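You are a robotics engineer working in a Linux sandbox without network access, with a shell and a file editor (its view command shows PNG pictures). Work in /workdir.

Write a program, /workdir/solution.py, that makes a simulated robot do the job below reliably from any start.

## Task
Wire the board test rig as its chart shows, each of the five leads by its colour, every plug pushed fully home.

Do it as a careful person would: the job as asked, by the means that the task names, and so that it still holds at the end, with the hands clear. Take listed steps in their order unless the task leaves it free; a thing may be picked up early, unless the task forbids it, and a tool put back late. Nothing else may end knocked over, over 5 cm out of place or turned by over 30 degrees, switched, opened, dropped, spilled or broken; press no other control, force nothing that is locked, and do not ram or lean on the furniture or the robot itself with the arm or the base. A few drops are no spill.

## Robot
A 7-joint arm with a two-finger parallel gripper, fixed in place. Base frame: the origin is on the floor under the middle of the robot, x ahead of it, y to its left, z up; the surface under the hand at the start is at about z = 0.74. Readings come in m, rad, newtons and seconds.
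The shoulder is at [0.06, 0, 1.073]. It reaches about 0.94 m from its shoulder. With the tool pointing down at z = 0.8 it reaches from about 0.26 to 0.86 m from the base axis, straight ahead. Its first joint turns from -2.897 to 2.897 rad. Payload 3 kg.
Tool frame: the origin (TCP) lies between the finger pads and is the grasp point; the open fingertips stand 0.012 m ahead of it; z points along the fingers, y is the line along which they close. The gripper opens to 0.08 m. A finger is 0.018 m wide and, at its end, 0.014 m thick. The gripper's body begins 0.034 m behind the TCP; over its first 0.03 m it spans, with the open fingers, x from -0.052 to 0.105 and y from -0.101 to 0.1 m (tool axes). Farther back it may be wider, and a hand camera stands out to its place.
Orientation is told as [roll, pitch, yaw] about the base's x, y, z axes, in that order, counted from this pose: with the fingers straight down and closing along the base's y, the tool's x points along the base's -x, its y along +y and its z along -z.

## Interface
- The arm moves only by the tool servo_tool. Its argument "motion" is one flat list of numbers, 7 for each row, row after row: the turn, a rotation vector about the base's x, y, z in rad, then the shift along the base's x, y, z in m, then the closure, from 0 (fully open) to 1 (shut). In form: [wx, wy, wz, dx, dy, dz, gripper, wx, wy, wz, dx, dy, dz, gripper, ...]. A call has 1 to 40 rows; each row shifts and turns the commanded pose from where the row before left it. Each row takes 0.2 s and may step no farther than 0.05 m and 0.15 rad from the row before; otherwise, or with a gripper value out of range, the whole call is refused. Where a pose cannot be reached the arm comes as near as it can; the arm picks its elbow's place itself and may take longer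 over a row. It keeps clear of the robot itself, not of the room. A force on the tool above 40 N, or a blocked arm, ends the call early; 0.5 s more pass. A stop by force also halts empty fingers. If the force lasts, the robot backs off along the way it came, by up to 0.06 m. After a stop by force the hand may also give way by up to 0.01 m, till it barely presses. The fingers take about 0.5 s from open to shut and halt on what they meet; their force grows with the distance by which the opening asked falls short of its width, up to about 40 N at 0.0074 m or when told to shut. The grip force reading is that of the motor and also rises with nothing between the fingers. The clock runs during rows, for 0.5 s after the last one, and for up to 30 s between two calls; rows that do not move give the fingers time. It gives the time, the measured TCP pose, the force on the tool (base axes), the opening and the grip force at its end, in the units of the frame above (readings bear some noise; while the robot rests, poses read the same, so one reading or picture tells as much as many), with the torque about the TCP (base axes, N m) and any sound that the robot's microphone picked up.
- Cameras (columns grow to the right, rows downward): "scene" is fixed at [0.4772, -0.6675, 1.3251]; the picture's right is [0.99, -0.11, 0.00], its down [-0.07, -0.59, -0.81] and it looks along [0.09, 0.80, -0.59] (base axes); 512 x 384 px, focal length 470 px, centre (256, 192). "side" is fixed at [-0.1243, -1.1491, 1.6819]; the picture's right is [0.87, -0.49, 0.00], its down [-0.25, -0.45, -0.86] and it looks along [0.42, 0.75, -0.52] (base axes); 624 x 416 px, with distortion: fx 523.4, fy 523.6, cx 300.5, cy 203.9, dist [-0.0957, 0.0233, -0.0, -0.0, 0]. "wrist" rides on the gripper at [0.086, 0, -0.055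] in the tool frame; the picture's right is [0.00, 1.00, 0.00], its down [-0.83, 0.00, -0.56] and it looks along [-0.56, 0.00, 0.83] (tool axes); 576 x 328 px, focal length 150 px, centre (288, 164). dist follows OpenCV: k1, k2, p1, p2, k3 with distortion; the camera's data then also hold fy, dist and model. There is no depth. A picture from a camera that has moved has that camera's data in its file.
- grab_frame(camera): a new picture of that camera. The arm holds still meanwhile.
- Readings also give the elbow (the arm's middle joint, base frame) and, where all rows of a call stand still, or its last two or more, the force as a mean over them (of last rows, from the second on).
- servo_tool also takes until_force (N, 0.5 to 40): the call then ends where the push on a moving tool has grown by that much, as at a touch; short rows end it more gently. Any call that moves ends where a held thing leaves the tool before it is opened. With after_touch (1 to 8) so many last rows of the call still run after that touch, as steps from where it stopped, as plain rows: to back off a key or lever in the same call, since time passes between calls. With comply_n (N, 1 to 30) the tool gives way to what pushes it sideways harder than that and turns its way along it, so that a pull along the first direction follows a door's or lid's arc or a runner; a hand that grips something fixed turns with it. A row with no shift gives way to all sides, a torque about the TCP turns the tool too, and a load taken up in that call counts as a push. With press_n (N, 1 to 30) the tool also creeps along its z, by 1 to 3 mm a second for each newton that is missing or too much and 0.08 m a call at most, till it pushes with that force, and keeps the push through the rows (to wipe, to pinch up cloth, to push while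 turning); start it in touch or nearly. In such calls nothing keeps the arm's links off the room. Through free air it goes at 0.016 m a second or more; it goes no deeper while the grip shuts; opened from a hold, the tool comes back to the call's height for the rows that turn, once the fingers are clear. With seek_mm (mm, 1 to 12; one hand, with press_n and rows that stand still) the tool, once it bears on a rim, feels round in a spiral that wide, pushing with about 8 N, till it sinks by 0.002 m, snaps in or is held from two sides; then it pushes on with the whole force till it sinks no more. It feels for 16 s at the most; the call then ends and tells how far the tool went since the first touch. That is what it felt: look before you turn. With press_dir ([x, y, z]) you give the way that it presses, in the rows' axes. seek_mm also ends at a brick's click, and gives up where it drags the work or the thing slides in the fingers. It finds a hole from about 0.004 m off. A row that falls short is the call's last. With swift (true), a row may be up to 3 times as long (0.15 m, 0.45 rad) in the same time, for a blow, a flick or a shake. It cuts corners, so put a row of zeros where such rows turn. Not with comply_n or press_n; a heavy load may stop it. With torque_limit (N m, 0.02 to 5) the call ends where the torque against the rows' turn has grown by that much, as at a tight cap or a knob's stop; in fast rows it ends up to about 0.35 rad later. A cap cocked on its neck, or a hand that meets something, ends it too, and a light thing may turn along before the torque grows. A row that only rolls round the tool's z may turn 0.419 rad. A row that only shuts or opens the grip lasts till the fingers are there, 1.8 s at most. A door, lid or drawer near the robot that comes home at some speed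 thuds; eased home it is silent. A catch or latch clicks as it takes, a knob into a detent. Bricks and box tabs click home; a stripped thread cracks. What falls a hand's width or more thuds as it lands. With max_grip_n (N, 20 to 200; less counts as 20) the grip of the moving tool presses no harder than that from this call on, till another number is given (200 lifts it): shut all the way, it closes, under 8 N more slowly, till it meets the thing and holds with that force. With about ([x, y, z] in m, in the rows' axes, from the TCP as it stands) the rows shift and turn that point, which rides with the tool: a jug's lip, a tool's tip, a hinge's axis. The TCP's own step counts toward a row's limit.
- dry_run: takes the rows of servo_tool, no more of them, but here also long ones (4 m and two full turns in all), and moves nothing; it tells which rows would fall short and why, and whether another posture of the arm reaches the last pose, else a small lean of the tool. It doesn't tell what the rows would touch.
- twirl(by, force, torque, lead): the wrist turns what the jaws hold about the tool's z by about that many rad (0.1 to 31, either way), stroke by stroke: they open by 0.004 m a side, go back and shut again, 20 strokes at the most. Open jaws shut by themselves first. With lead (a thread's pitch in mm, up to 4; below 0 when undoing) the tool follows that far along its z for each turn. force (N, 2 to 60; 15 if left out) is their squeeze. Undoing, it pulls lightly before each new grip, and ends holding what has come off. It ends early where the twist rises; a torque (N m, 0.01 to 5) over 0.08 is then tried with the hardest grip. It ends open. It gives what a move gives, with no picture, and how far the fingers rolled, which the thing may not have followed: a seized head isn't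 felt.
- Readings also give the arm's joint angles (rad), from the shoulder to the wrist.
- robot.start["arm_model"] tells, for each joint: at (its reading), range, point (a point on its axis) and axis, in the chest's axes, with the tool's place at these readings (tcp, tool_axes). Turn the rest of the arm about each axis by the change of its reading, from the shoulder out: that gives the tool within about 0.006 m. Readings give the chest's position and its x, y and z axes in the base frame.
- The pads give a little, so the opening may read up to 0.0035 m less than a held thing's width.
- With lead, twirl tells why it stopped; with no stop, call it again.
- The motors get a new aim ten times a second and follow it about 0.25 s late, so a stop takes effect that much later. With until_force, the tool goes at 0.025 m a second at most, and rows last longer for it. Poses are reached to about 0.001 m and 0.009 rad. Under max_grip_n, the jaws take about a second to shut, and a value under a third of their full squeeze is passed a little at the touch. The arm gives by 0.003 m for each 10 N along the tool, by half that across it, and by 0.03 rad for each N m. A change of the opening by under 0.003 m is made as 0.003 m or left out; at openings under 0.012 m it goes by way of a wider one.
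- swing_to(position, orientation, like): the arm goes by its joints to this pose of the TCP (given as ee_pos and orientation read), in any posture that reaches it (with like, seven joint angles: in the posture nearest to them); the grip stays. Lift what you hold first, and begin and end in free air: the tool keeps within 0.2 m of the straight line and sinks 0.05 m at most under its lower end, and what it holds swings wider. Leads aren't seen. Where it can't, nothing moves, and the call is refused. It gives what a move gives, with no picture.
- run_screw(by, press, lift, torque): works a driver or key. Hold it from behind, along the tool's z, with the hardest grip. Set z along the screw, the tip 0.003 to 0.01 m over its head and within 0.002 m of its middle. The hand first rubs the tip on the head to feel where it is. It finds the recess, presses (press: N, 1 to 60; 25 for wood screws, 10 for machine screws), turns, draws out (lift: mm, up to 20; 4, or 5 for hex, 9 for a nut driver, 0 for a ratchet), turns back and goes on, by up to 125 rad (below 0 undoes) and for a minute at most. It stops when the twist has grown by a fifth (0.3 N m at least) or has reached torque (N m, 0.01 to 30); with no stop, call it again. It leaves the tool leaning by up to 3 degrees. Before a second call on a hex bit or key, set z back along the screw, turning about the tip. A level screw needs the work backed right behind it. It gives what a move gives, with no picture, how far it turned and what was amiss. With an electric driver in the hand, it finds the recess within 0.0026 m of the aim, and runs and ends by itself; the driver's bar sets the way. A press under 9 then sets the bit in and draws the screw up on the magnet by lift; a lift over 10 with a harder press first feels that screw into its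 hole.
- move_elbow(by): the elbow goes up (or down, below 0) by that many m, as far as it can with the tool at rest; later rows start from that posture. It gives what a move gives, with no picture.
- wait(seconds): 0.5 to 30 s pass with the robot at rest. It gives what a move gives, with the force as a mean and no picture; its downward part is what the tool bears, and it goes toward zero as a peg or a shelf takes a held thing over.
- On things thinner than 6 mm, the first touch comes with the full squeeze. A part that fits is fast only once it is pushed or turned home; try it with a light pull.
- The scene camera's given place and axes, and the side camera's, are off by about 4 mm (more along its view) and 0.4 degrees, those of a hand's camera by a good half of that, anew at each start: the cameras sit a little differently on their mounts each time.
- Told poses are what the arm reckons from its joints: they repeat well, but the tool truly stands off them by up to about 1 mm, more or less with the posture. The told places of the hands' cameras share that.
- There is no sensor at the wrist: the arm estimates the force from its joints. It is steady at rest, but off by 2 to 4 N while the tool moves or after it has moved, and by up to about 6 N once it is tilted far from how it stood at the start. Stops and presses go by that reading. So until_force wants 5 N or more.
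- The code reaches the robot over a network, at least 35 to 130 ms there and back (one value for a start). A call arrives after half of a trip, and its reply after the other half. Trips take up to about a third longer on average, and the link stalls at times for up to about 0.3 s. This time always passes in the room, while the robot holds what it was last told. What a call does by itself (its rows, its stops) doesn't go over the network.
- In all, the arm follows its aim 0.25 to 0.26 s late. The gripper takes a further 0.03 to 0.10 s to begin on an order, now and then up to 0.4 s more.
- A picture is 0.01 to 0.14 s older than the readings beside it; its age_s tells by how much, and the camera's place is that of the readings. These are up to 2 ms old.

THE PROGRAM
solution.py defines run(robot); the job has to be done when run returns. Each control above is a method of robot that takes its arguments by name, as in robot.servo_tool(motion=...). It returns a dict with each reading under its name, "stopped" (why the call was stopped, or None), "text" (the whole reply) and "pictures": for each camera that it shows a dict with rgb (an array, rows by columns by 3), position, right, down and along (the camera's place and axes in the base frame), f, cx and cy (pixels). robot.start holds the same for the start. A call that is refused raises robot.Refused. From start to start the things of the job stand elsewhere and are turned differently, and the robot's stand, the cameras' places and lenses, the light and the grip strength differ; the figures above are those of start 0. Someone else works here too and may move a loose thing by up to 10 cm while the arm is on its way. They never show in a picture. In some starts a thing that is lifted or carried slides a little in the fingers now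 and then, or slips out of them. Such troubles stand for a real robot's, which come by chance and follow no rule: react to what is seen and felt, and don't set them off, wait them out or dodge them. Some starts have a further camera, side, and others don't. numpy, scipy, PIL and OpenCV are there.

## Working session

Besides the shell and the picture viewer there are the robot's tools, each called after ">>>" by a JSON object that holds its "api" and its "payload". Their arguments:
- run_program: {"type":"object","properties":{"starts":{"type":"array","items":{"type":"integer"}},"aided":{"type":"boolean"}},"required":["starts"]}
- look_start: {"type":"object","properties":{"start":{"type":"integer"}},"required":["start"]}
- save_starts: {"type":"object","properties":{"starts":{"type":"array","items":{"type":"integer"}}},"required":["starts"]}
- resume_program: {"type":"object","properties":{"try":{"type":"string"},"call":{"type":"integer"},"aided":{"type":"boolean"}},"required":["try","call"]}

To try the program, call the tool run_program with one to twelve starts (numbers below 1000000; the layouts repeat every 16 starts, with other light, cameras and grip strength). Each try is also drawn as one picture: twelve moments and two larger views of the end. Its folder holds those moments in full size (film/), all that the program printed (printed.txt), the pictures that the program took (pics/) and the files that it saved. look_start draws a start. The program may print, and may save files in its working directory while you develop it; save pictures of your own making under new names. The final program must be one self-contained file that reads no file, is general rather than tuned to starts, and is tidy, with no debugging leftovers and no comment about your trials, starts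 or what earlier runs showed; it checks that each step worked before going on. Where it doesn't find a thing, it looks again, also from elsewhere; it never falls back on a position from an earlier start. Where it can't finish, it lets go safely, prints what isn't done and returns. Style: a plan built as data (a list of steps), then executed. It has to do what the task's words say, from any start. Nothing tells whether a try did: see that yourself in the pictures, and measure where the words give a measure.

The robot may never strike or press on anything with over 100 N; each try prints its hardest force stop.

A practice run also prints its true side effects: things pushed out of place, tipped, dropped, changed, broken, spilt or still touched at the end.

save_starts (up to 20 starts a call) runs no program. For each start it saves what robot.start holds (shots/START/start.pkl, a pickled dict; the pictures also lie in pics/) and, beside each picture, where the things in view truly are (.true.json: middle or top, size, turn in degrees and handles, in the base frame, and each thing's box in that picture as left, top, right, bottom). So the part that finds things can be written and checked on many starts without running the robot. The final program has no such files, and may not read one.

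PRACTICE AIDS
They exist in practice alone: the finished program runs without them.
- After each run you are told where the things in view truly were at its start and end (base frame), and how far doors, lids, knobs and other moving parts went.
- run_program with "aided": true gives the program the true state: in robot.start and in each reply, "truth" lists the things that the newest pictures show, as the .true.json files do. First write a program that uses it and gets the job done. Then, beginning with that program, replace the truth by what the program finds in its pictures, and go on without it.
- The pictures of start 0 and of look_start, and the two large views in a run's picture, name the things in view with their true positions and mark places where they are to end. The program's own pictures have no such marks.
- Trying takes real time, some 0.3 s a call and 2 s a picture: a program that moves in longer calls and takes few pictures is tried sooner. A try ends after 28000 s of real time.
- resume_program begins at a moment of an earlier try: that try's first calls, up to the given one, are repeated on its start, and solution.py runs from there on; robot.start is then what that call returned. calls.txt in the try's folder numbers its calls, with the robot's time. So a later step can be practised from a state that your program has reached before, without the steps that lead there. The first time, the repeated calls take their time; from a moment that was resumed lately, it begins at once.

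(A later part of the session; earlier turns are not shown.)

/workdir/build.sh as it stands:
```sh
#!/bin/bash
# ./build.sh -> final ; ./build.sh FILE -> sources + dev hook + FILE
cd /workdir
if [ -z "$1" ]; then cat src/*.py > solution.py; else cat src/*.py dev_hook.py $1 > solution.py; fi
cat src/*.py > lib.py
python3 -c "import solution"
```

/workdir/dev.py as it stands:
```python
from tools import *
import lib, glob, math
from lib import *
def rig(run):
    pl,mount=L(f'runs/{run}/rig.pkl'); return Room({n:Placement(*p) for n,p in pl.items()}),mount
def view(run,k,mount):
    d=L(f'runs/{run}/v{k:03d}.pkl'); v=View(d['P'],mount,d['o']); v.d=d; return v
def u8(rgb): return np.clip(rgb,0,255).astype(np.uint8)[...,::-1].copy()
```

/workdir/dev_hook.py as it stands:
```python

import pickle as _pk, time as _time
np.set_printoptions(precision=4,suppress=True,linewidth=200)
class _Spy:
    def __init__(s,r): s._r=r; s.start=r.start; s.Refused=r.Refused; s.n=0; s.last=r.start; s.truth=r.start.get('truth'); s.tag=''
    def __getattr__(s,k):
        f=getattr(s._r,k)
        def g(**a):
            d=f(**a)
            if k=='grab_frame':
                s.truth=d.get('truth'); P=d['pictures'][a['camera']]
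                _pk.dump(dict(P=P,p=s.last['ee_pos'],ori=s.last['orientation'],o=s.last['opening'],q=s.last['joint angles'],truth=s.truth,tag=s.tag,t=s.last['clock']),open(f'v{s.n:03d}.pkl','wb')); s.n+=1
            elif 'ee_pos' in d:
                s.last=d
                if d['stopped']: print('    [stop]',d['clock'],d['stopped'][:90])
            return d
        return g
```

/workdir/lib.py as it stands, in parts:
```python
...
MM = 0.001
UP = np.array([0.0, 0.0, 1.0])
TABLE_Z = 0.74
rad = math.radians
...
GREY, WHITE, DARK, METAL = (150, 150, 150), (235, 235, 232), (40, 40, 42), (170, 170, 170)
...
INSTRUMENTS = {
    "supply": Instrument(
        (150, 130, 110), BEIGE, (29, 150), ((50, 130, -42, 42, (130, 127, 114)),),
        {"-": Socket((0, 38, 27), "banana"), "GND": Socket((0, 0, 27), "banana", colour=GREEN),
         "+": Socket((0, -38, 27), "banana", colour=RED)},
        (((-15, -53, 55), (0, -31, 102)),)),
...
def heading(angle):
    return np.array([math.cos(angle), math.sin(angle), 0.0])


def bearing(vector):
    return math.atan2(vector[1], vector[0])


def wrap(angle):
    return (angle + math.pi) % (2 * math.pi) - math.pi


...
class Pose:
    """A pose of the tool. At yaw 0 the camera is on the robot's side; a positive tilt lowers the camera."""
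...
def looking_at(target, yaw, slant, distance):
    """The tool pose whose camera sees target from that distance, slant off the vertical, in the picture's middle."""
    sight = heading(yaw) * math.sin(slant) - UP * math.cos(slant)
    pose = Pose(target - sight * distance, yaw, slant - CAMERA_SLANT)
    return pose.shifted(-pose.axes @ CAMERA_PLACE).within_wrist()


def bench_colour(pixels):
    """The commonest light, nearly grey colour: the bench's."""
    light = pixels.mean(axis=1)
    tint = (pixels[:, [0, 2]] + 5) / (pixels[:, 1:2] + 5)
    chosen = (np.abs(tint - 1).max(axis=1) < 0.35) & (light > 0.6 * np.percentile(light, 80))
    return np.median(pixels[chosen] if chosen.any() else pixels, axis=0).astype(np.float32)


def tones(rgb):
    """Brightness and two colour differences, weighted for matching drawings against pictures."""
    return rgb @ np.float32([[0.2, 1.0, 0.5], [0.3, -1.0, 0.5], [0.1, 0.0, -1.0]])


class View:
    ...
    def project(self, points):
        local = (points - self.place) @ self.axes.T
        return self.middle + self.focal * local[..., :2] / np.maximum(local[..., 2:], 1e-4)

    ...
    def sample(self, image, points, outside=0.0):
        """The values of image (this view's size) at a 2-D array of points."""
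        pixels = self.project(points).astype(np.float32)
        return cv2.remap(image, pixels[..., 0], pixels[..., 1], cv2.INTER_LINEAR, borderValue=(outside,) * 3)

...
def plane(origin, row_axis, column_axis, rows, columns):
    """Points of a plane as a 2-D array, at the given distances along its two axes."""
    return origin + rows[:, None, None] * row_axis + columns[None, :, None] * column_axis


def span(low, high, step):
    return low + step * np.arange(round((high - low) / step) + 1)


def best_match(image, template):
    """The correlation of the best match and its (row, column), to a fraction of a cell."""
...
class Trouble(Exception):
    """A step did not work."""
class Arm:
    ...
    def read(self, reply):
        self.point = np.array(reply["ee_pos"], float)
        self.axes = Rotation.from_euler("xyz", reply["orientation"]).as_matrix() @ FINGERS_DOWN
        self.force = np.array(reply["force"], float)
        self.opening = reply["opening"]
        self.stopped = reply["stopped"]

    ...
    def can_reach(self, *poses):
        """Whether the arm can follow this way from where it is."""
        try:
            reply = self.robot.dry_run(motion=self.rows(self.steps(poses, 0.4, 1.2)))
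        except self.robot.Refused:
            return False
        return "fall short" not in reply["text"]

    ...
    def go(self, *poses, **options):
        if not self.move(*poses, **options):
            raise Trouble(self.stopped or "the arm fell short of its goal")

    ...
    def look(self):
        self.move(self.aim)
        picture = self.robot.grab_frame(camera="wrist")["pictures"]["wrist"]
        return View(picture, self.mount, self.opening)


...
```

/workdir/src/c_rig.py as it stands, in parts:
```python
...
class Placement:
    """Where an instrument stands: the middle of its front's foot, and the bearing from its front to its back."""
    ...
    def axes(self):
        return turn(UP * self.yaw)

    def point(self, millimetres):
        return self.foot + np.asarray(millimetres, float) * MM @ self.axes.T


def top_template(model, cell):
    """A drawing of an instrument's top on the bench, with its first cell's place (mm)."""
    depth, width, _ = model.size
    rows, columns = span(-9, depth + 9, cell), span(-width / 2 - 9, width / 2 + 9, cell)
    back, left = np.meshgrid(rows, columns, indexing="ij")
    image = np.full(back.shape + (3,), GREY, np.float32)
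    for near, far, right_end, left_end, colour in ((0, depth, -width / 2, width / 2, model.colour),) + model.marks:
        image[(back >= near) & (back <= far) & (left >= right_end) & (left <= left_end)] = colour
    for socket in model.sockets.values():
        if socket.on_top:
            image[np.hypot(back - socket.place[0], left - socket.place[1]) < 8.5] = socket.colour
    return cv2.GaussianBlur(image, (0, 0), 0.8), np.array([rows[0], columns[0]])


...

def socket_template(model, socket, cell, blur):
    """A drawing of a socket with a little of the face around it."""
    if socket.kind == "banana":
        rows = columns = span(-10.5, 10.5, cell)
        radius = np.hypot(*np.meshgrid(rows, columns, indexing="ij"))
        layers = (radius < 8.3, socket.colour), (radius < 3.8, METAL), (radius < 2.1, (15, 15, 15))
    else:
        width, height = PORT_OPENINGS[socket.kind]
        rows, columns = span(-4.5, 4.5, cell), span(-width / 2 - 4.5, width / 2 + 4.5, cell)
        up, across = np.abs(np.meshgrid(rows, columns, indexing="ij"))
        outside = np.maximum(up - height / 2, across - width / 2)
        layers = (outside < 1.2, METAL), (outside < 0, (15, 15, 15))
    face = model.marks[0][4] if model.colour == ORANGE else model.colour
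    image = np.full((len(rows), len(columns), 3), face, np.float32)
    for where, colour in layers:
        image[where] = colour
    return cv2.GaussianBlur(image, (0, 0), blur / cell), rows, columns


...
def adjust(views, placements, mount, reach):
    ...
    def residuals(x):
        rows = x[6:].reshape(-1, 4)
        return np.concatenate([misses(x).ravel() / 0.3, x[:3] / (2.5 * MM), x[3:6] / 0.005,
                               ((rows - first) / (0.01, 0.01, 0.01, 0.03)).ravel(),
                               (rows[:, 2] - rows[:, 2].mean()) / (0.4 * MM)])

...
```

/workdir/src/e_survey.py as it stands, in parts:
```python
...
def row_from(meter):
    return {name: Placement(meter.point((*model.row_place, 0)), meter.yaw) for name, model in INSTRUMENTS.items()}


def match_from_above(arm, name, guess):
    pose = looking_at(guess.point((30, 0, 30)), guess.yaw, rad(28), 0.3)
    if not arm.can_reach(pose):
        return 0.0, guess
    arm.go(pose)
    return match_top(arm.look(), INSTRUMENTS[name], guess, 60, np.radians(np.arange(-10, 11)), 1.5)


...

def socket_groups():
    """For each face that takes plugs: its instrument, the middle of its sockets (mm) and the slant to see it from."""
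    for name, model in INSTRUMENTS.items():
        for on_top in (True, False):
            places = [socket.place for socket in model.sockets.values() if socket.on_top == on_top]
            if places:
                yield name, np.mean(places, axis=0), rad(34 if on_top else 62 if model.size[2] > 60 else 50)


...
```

View /workdir/v/m.png

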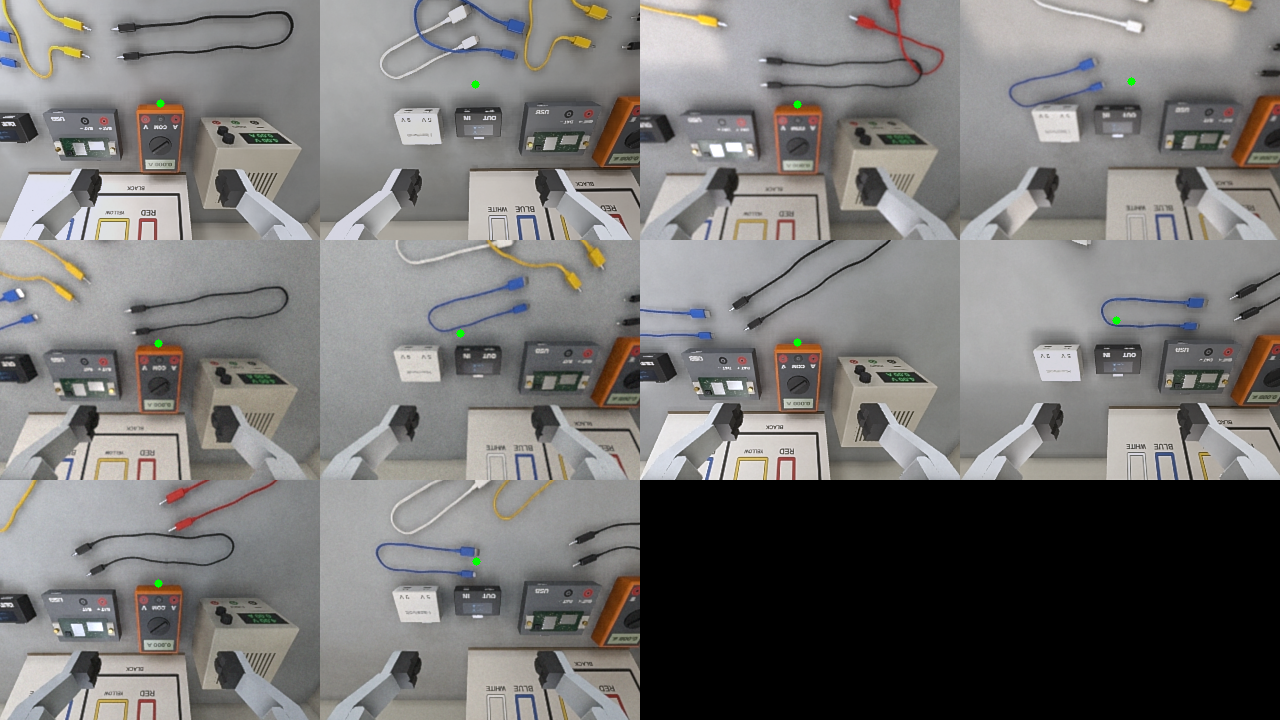

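```bash
cd /workdir && python3 - <<'E'
s=open('src/c_rig.py').read()
a=s.index('def top_template'); b=s.index('def socket_template')
s=s[:a]+'''def top_template(model, eye, cell):
    """A drawing of an instrument as seen from eye (mm, its own axes), in the plane of its top, with its first cell."""
    depth, width, height = model.size
    top = np.array([(back, left) for back in (0, depth) for left in (-width / 2, width / 2)])
    outline = np.concatenate([top, top + (eye[:2] - top) * height / eye[2]])
    rows, columns = (span(low - 9, high + 9, cell) for low, high in zip(outline.min(axis=0), outline.max(axis=0)))
    first = np.array([rows[0], columns[0]])
    back, left = np.meshgrid(rows, columns, indexing="ij")
    image = np.full(back.shape + (3,), GREY, np.float32)
    hull = cv2.convexHull(((outline - first)[:, ::-1] / cell).round().astype(np.int32))
    cv2.fillConvexPoly(image, hull, [0.7 * level for level in model.colour])
    for near, far, right_end, left_end, colour in ((0, depth, -width / 2, width / 2, model.colour),) + model.marks:
        image[(back >= near) & (back <= far) & (left >= right_end) & (left <= left_end)] = colour
    for socket in model.sockets.values():
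        if socket.on_top:
            image[np.hypot(back - socket.place[0], left - socket.place[1]) < 8.5] = socket.colour
    return cv2.GaussianBlur(image, (0, 0), 0.8), first


def match_top(view, model, guess, reach, turns, cell):
    """Search for an instrument within reach (mm) of a guessed placement. Gives (score, placement)."""
    template, first = top_template(model, (view.place - guess.foot) @ guess.axes / MM, cell)
    cells = round(reach / cell)
    rows, columns = (first[k] + cell * np.arange(-cells, template.shape[k] + cells) for k in range(2))
    image = tones(np.where(view.room[..., None] > 0, view.rgb, np.float32(GREY[0])))
    best = (-1.0, guess)
    for by in np.radians(turns):
        frame = Placement(guess.foot, guess.yaw + by)
        points = plane(frame.point((0, 0, model.size[2])), *frame.axes.T[:2], rows * MM, columns * MM)
        score, place = best_match(view.sample(image, points), tones(template))
        if score > best[0]:
            best = (score, Placement(frame.point((*(place - cells) * cell, 0)), frame.yaw))
    return best


'''+s[b:]
s=s.replace('''(rows[:, 2] - rows[:, 2].mean()) / (0.4 * MM)])''','''((rows[:, 2:] - rows[:, 2:].mean(axis=0)) / (0.4 * MM, 0.003)).ravel()])''')
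open('src/c_rig.py','w').write(s)
s=open('src/e_survey.py').read()
a=s.index('def match_from_above'); b=s.index('def socket_groups')
s=s[:a]+'''def match_from_above(arm, name, guess, reach, turns):
    pose = looking_at(guess.point((30, 0, 30)), guess.yaw, rad(28), 0.3)
    if not arm.can_reach(pose):
        return 0.0, guess
    arm.go(pose)
    return match_top(arm.look(), INSTRUMENTS[name], guess, reach, turns, 1.5)


def find_row(arm):
    """Rough placements of all instruments, from the meter and the tester as seen from above."""
    for azimuth in (0.35, 0.0, 0.7, -0.35):
        arm.go(Pose(heading(azimuth) * 0.6 + UP * 1.08, azimuth, rad(-15)))
        guess = Placement(heading(azimuth) * 0.65 + UP * TABLE_Z, azimuth)
        score, meter = match_top(arm.look(), INSTRUMENTS["meter"], guess, 500, range(-70, 71, 5), 3.0)
        if score < 0.35:
            continue
        score, meter = match_from_above(arm, "meter", meter, 40, range(-8, 9))
        if score < 0.5:
            continue
        score, tester = match_from_above(arm, "tester", row_from(meter)["tester"], 21, (0,))
        found, usual = tester.foot - meter.foot, np.array(INSTRUMENTS["tester"].row_place) * MM
        if score > 0.5 and abs(np.linalg.norm(found) - np.linalg.norm(usual)) < 0.01:
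            return row_from(Placement(meter.foot, wrap(bearing(found) - bearing(usual))))
    raise Trouble("the rig was not found")


'''+s[b:]
open('src/e_survey.py','w').write(s)
E
./build.sh exp.py; cat > t.py <<'E'
from dev import *
for run in ['011_start%d'%s for s in (18,4,25,26,21,30)]+['009_start0']+['007_start%d'%s for s in (1,2,3,5,6)]:
    z=np.zeros(6)
    v=view(run,0,z); az=0.35
    sc,m=match_top(v, INSTRUMENTS["meter"], Placement(heading(az) * 0.65 + UP * TABLE_Z, az), 500, range(-70, 71, 5), 3.0)
    print(run,'over',round(sc,2),m.foot[:2],round(math.degrees(m.yaw)),end='')
    v=view(run,1,z); sc,m=match_top(v, INSTRUMENTS['meter'], m, 40, range(-8,9), 1.5); print('  meter',round(sc,2),m.foot[:2],round(math.degrees(m.yaw)),end='')
    v=view(run,3 if '007' in run else 2,z); sc,t=match_top(v, INSTRUMENTS['tester'], row_from(m)['tester'], 21, (0,), 1.5); f=t.foot-m.foot; print('  tester',round(sc,2),round(np.linalg.norm(f),4),round(math.degrees(wrap(bearing(f)-bearing((19,-325)))),1))
E
python3 t.py
```

```text
011_start18 over 0.67 [0.5147 0.5677] 45  meter 0.83 [0.5154 0.573 ] 45  tester 0.68 0.3257 45.1
011_start4 over 0.66 [0.4462 0.5675] 45  meter 0.8 [0.4428 0.571 ] 44  tester 0.38 0.3256 45.0
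011_start25 over 0.75 [0.6647 0.139 ] 0  meter 0.82 [0.6651 0.139 ] 0  tester 0.35 0.325 -0.3
011_start26 over 0.68 [0.4086 0.6012] 45  meter 0.84 [0.4077 0.604 ] 45  tester 0.66 0.3252 45.1
011_start21 over 0.66 [0.4745 0.6038] 45  meter 0.82 [0.4741 0.6043] 45  tester 0.63 0.3256 45.1
011_start30 over 0.7 [0.4447 0.5702] 45  meter 0.83 [0.4433 0.5722] 45  tester 0.57 0.3254 45.0
009_start0 over 0.86 [0.6644 0.193 ] 0  meter 0.83 [0.6655 0.1926] 0  tester 0.74 0.3253 0.0
007_start1 over 0.73 [0.5127 0.4887] 45  meter 0.73 [0.5111 0.4987] 45  tester 0.55 0.3288 45.0
007_start2 over 0.68 [0.5146 0.562 ] 45  meter 0.79 [0.5151 0.5677] 45  tester 0.8 0.3257 45.1
007_start3 over 0.74 [0.6644 0.0919] 0  meter 0.78 [0.6656 0.091 ] 0  tester 0.74 0.3268 0.1
007_start5 over 0.67 [0.4781 0.5993] 45  meter 0.76 [0.475  0.6052] 44  tester 0.67 0.327 44.9
007_start6 over 0.71 [0.4804 0.5257] 45  meter 0.79 [0.4812 0.5338] 45  tester 0.76 0.3263 44.8
```

```bash
cd /workdir && python3 - <<'E'
s=open('src/e_survey.py').read()
s=s.replace('''        if score > 0.5 and abs(np.linalg.norm(found) - np.linalg.norm(usual)) < 0.01:
            return row_from(Placement(meter.foot, wrap(bearing(found) - bearing(usual))))
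''','''        yaw = wrap(bearing(found) - bearing(usual))
        agrees = abs(np.linalg.norm(found) - np.linalg.norm(usual)) < 0.006 and abs(wrap(yaw - meter.yaw)) < rad(2.5)
        return row_from(Placement(meter.foot, yaw) if score > 0.25 and agrees else meter)
''')
open('src/e_survey.py','w').write(s)
E
./build.sh exp.py
```

```text
(no output)
```

>>> {"api": "run_program", "payload": {"starts": [4,25,26,30], "aided": true}}

```text
start 4: the program ran to its end; ended at 178 s after 141 calls; force stops 0; side effects: none; picture: runs/012_start4/film.png
truly, at the start (base frame, m): red test lead middle [0.222, 0.414, 0.743]; red banana plug middle [0.311, 0.369, 0.746], turned -104.0 degrees; red banana plug middle [0.322, 0.41, 0.746], turned -104.0 degrees; yellow test lead middle [0.504, 0.329, 0.743]; yellow banana plug middle [0.442, 0.376, 0.746], turned 29.0 degrees; yellow banana plug middle [0.479, 0.397, 0.746], turned 29.0 degrees; black test lead middle [0.289, 0.549, 0.742]; black banana plug middle [0.39, 0.435, 0.746], turned -130.0 degrees; black banana plug middle [0.417, 0.467, 0.746], turned -130.0 degrees; white usb lead middle [0.691, 0.204, 0.742]; white wide usb plug middle [0.596, 0.221, 0.744], turned 67.0 degrees; white small usb plug middle [0.612, 0.26, 0.744], turned 67.0 degrees; blue usb lead middle [0.611, 0.227, 0.744]; blue wide usb plug middle [0.542, 0.299, 0.744], turned 31.0 degrees; blue small usb plug middle [0.579, 0.32, 0.744], turned 31.0 degrees
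truly, at the end (base frame, m): red test lead middle [0.222, 0.414, 0.743]; red banana plug middle [0.311, 0.369, 0.746], turned -104.0 degrees; red banana plug middle [0.322, 0.41, 0.746], turned -104.0 degrees; yellow test lead middle [0.504, 0.329, 0.743]; yellow banana plug middle [0.442, 0.376, 0.746], turned 29.0 degrees; yellow banana plug middle [0.479, 0.397, 0.746], turned 29.0 degrees; black test lead middle [0.289, 0.549, 0.742]; black banana plug middle [0.39, 0.435, 0.746], turned -130.0 degrees; black banana plug middle [0.417, 0.467, 0.746], turned -130.0 degrees; white usb lead middle [0.691, 0.204, 0.742]; white wide usb plug middle [0.596, 0.221, 0.744], turned 67.0 degrees; white small usb plug middle [0.612, 0.26, 0.744], turned 67.0 degrees; blue usb lead middle [0.611, 0.227, 0.744]; blue wide usb plug middle [0.542, 0.299, 0.744], turned 31.0 degrees; blue small usb plug middle [0.579, 0.32, 0.744], turned 31.0 degrees
RIG [0.443  0.5697 0.7385] 44.7 [('supply', [28.2, 149.8, -0.0], -0.0), ('board', [9.9, -160.2, 0.1], -0.3), ('tester', [20.3, -325.0, -0.1], -0.0), ('hub', [20.7, -445.3, 0.1], -0.0)] 15 64.1
over True
over True
over True
over True
close True
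close True
hover blue 180
close True
close True
hover white 180
hover white 180
close True
close True
hover red 45
close True
close True
hover yellow 45
close True
close True
hover black 45
grip 22.1
.                                                                                                                                                                                                                                                                                                                                                                                                                                                                                                                                                                                                                                                                                                                                                                                                                                                                                                                                                                                                                                                                                                                                                                                                                                                                                                                                                                                                                                                                                                                                                            .

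start 25: the program ran to its end; ended at 181 s after 141 calls; force stops 0; side effects: none; picture: runs/012_start25/film.png
truly, at the start (base frame, m): red test lead middle [0.56, 0.336, 0.744]; red banana plug middle [0.523, 0.244, 0.746], turned 162.0 degrees; red banana plug middle [0.491, 0.281, 0.746], turned 117.0 degrees; yellow test lead middle [0.482, -0.093, 0.743]; yellow banana plug middle [0.482, 0.012, 0.746], turned -11.0 degrees; yellow banana plug middle [0.523, 0.003, 0.746], turned -11.0 degrees; black test lead middle [0.605, 0.244, 0.743]; black banana plug middle [0.581, 0.096, 0.746], turned 174.0 degrees; black banana plug middle [0.623, 0.092, 0.746], turned 179.0 degrees; white usb lead middle [0.51, -0.247, 0.742]; white wide usb plug middle [0.509, -0.15, 0.744], turned -12.0 degrees; white small usb plug middle [0.55, -0.159, 0.744], turned -12.0 degrees; blue usb lead middle [0.655, -0.328, 0.742]; blue wide usb plug middle [0.608, -0.239, 0.744], turned 19.0 degrees; blue small usb plug middle [0.648, -0.226, 0.744], turned 19.0 degrees
truly, at the end (base frame, m): red test lead middle [0.56, 0.336, 0.744]; red banana plug middle [0.523, 0.244, 0.746], turned 162.0 degrees; red banana plug middle [0.491, 0.281, 0.746], turned 117.0 degrees; yellow test lead middle [0.482, -0.093, 0.743]; yellow banana plug middle [0.482, 0.012, 0.746], turned -11.0 degrees; yellow banana plug middle [0.523, 0.003, 0.746], turned -11.0 degrees; black test lead middle [0.605, 0.244, 0.743]; black banana plug middle [0.581, 0.096, 0.746], turned 174.0 degrees; black banana plug middle [0.623, 0.092, 0.746], turned 179.0 degrees; white usb lead middle [0.51, -0.247, 0.742]; white wide usb plug middle [0.509, -0.15, 0.744], turned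 -12.0 degrees; white small usb plug middle [0.55, -0.159, 0.744], turned -12.0 degrees; blue usb lead middle [0.655, -0.328, 0.742]; blue wide usb plug middle [0.608, -0.239, 0.744], turned 19.0 degrees; blue small usb plug middle [0.648, -0.226, 0.744], turned 19.0 degrees
RIG [0.6659 0.1401 0.7391] -0.1 [('supply', [28.1, 149.9, -0.2], -0.1), ('board', [9.1, -160.2, -0.2], -0.3), ('tester', [19.1, -324.9, -0.1], -0.0), ('hub', [19.5, -445.1, -0.2], -0.0)] 15 64.1
over True
over True
over True
over True
close True
close True
hover blue 180
close True
close True
hover white 180
hover white 180
close True
close True
hover red 45
close True
close True
hover yellow 45
close True
close True
hover black 180
grip 16.4
.                                                                                                                                                                                                                                                                                                                                                                                                                                                                                                                                                                                                                                                                                                                                                                                                                                                                                                                                                                                                                                                                                                                                                                                                                                                                                                                                                                                                                                                                                                                                                            .

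start 26: the program ran to its end; ended at 183 s after 141 calls; force stops 0; side effects: none; picture: runs/012_start26/film.png
truly, at the start (base frame, m): red test lead middle [0.248, 0.453, 0.743]; red banana plug middle [0.317, 0.38, 0.746], turned -125.0 degrees; red banana plug middle [0.341, 0.415, 0.746], turned -125.0 degrees; yellow test lead middle [0.469, 0.328, 0.744]; yellow banana plug middle [0.412, 0.418, 0.746], turned 5.0 degrees; yellow banana plug middle [0.454, 0.422, 0.746], turned 5.0 degrees; black test lead middle [0.278, 0.632, 0.742]; black banana plug middle [0.386, 0.525, 0.746], turned -127.0 degrees; black banana plug middle [0.411, 0.558, 0.746], turned -127.0 degrees; white usb lead middle [0.568, 0.225, 0.742]; white wide usb plug middle [0.478, 0.262, 0.744], turned 55.0 degrees; white small usb plug middle [0.503, 0.296, 0.744], turned 55.0 degrees; blue usb lead middle [0.622, 0.324, 0.742]; blue wide usb plug middle [0.525, 0.355, 0.744], turned 61.0 degrees; blue small usb plug middle [0.546, 0.391, 0.744], turned 61.0 degrees
truly, at the end (base frame, m): red test lead middle [0.248, 0.453, 0.743]; red banana plug middle [0.317, 0.38, 0.746], turned -125.0 degrees; red banana plug middle [0.341, 0.415, 0.746], turned -125.0 degrees; yellow test lead middle [0.469, 0.328, 0.744]; yellow banana plug middle [0.412, 0.418, 0.746], turned 5.0 degrees; yellow banana plug middle [0.454, 0.422, 0.746], turned 5.0 degrees; black test lead middle [0.278, 0.632, 0.742]; black banana plug middle [0.386, 0.525, 0.746], turned -127.0 degrees; black banana plug middle [0.411, 0.558, 0.746], turned -127.0 degrees; white usb lead middle [0.568, 0.225, 0.742]; white wide usb plug middle [0.478, 0.262, 0.744], turned 55.0 degrees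; white small usb plug middle [0.503, 0.296, 0.744], turned 55.0 degrees; blue usb lead middle [0.622, 0.324, 0.742]; blue wide usb plug middle [0.525, 0.355, 0.744], turned 61.0 degrees; blue small usb plug middle [0.546, 0.391, 0.744], turned 61.0 degrees
RIG [0.4068 0.6053 0.7384] 44.9 [('supply', [28.8, 150.2, -0.0], -0.0), ('board', [9.4, -160.3, 0.2], -0.3), ('tester', [19.4, -324.9, -0.2], -0.0), ('hub', [19.9, -444.9, -0.2], -0.0)] 15 63.7
over True
over True
over True
over True
close True
close True
hover blue 180
close True
close True
hover white 180
hover white 180
close True
close True
hover red 45
close True
close True
hover yellow 45
close True
close True
hover black 180
grip 34.8
.                                                                                                                                                                                                                                                                                                                                                                                                                                                                                                                                                                                                                                                                                                                                                                                                                                                                                                                                                                                                                                                                                                                                                                                                                                                                                                                                                                                                                                                                                                                                                            .

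start 30: the program ran to its end; ended at 174 s after 141 calls; force stops 0; side effects: none; picture: runs/012_start30/film.png
truly, at the start (base frame, m): red test lead middle [0.239, 0.538, 0.743]; red banana plug middle [0.321, 0.481, 0.746], turned -112.0 degrees; red banana plug middle [0.337, 0.52, 0.746], turned -112.0 degrees; yellow test lead middle [0.499, 0.29, 0.743]; yellow banana plug middle [0.395, 0.279, 0.746], turned 85.0 degrees; yellow banana plug middle [0.399, 0.32, 0.746], turned 85.0 degrees; black test lead middle [0.382, 0.531, 0.742]; black banana plug middle [0.491, 0.422, 0.746], turned -110.0 degrees; black banana plug middle [0.506, 0.462, 0.746], turned -110.0 degrees; white usb lead middle [0.643, 0.198, 0.742]; white wide usb plug middle [0.548, 0.216, 0.744], turned 68.0 degrees; white small usb plug middle [0.559, 0.239, 0.744], turned 78.0 degrees; blue usb lead middle [0.732, 0.232, 0.742]; blue wide usb plug middle [0.651, 0.293, 0.744], turned 41.0 degrees; blue small usb plug middle [0.683, 0.321, 0.744], turned 41.0 degrees
truly, at the end (base frame, m): red test lead middle [0.239, 0.538, 0.743]; red banana plug middle [0.321, 0.481, 0.746], turned -112.0 degrees; red banana plug middle [0.337, 0.52, 0.746], turned -112.0 degrees; yellow test lead middle [0.499, 0.29, 0.743]; yellow banana plug middle [0.395, 0.279, 0.746], turned 85.0 degrees; yellow banana plug middle [0.399, 0.32, 0.746], turned 85.0 degrees; black test lead middle [0.382, 0.531, 0.742]; black banana plug middle [0.491, 0.422, 0.746], turned -110.0 degrees; black banana plug middle [0.506, 0.462, 0.746], turned -110.0 degrees; white usb lead middle [0.643, 0.198, 0.742]; white wide usb plug middle [0.548, 0.216, 0.744], turned 68.0 degrees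; white small usb plug middle [0.559, 0.239, 0.744], turned 78.0 degrees; blue usb lead middle [0.732, 0.232, 0.742]; blue wide usb plug middle [0.651, 0.293, 0.744], turned 41.0 degrees; blue small usb plug middle [0.683, 0.321, 0.744], turned 41.0 degrees
RIG [0.4415 0.5704 0.7374] 44.9 [('supply', [28.9, 149.8, 0.1], -0.0), ('board', [9.6, -160.2, 0.0], -0.2), ('tester', [19.4, -325.0, 0.1], -0.0), ('hub', [19.7, -444.9, 0.0], -0.0)] 15 61.5
over True
over True
over True
over True
close True
close True
hover blue 180
close True
close True
hover white 180
hover white 180
close True
close True
hover red 45
close True
close True
hover yellow 45
close True
close True
hover black 45
grip 20.6
.                                                                                                                                                                                                                                                                                                                                                                                                                                                                                                                                                                                                                                                                                                                                                                                                                                                                                                                                                                                                                                                                                                                                                                                                                                                                                                                                                                                                                                                                                                                                                            .
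```

```bash
cd /workdir
cat > t.py <<'E'
from dev import *
from collections import defaultdict
for run in ('011_start18','012_start4','012_start25','012_start26','012_start30','009_start0'):
    room,mount=rig(run); C=defaultdict(list); raw=[]
    for k in range(15,35):
        v=view(run,k,mount); rgb=v.d['P']['rgb']; raw.append(bench_colour(rgb[v.room>0].astype(np.float32)))
        bg=cv2.medianBlur(np.clip(v.rgb.mean(2),0,255).astype(np.uint8),41)
        P=[(t['name'].split()[0],np.array(t['centre'])-heading(rad(t['yaw']+90))*0.006) for t in v.d['truth'] if 'plug' in t['name']]
        P+=[('orange',room.row.point((0,0,20))),('orange',room.row.point((3,0,37)))]
        for n,c in P:
            p=v.project(c).round().astype(int)
            if 30<p[0]<546 and 10<p[1]<250 and v.room[p[1],p[0]] and np.linalg.norm(v.place-c)<0.33: C[n].append([*v.rgb[p[1],p[0]],bg[p[1],p[0]]])
    print(run,np.mean(raw,0).round(),{n:np.median(c,0).round().astype(int).tolist() for n,c in sorted(C.items())})
    for n in ('white','black'):
        r=np.array(C[n]); print('  ',n,np.percentile(r[:,:3].mean(1)/r[:,3],[0,10,50,90,100]).round(2),end='')
    print()
E
python3 t.py
```

```text
011_start18 [183. 180. 160.] {'black': [42, 42, 41, 119], 'blue': [54, 82, 148, 114], 'orange': [178, 109, 41, 79], 'red': [180, 50, 44, 130], 'white': [196, 199, 216, 155], 'yellow': [198, 162, 30, 111]}
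   white [1.08 1.27 1.38 1.48 1.52]   black [0.29 0.31 0.37 0.63 0.74]
012_start4 [190. 190. 181.] {'black': [48, 48, 48, 120], 'blue': [59, 93, 166, 130], 'orange': [165, 98, 35, 90], 'red': [169, 49, 45, 117], 'white': [189, 189, 198, 139], 'yellow': [204, 169, 39, 133]}
   white [1.   1.24 1.41 1.5  1.69]   black [0.32 0.35 0.39 0.55 0.7 ]
012_start25 [159. 154. 143.] {'black': [56, 55, 54, 118], 'blue': [83, 104, 166, 119], 'orange': [173, 103, 48, 83], 'red': [176, 53, 48, 127], 'white': [221, 219, 220, 157], 'yellow': [223, 180, 35, 148]}
   white [1.08 1.25 1.35 1.49 1.54]   black [0.3  0.32 0.48 0.59 0.68]
012_start26 [116. 122. 125.] {'black': [41, 40, 42, 98], 'blue': [57, 88, 157, 126], 'orange': [177, 98, 43, 80], 'red': [173, 47, 45, 124], 'white': [207, 204, 197, 133], 'yellow': [193, 158, 39, 132]}
   white [1.41 1.42 1.54 1.62 1.71]   black [0.3  0.32 0.42 0.57 0.78]
012_start30 [154. 157. 151.] {'black': [59, 57, 56, 121], 'blue': [64, 93, 159, 110], 'orange': [157, 90, 41, 82], 'red': [165, 48, 46, 122], 'white': [209, 205, 205, 141], 'yellow': [205, 165, 40, 136]}
   white [1.34 1.38 1.45 1.58 1.65]   black [0.33 0.35 0.55 0.69 0.82]
009_start0 [170. 171. 170.] {'black': [42, 40, 42, 95], 'blue': [53, 82, 147, 109], 'orange': [124, 62, 20, 70], 'white': [204, 201, 201, 148], 'yellow': [190, 155, 30, 134]}
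   white [1.11 1.32 1.37 1.48 2.14]   black [0.33 0.34 0.43 0.71 0.89]
```

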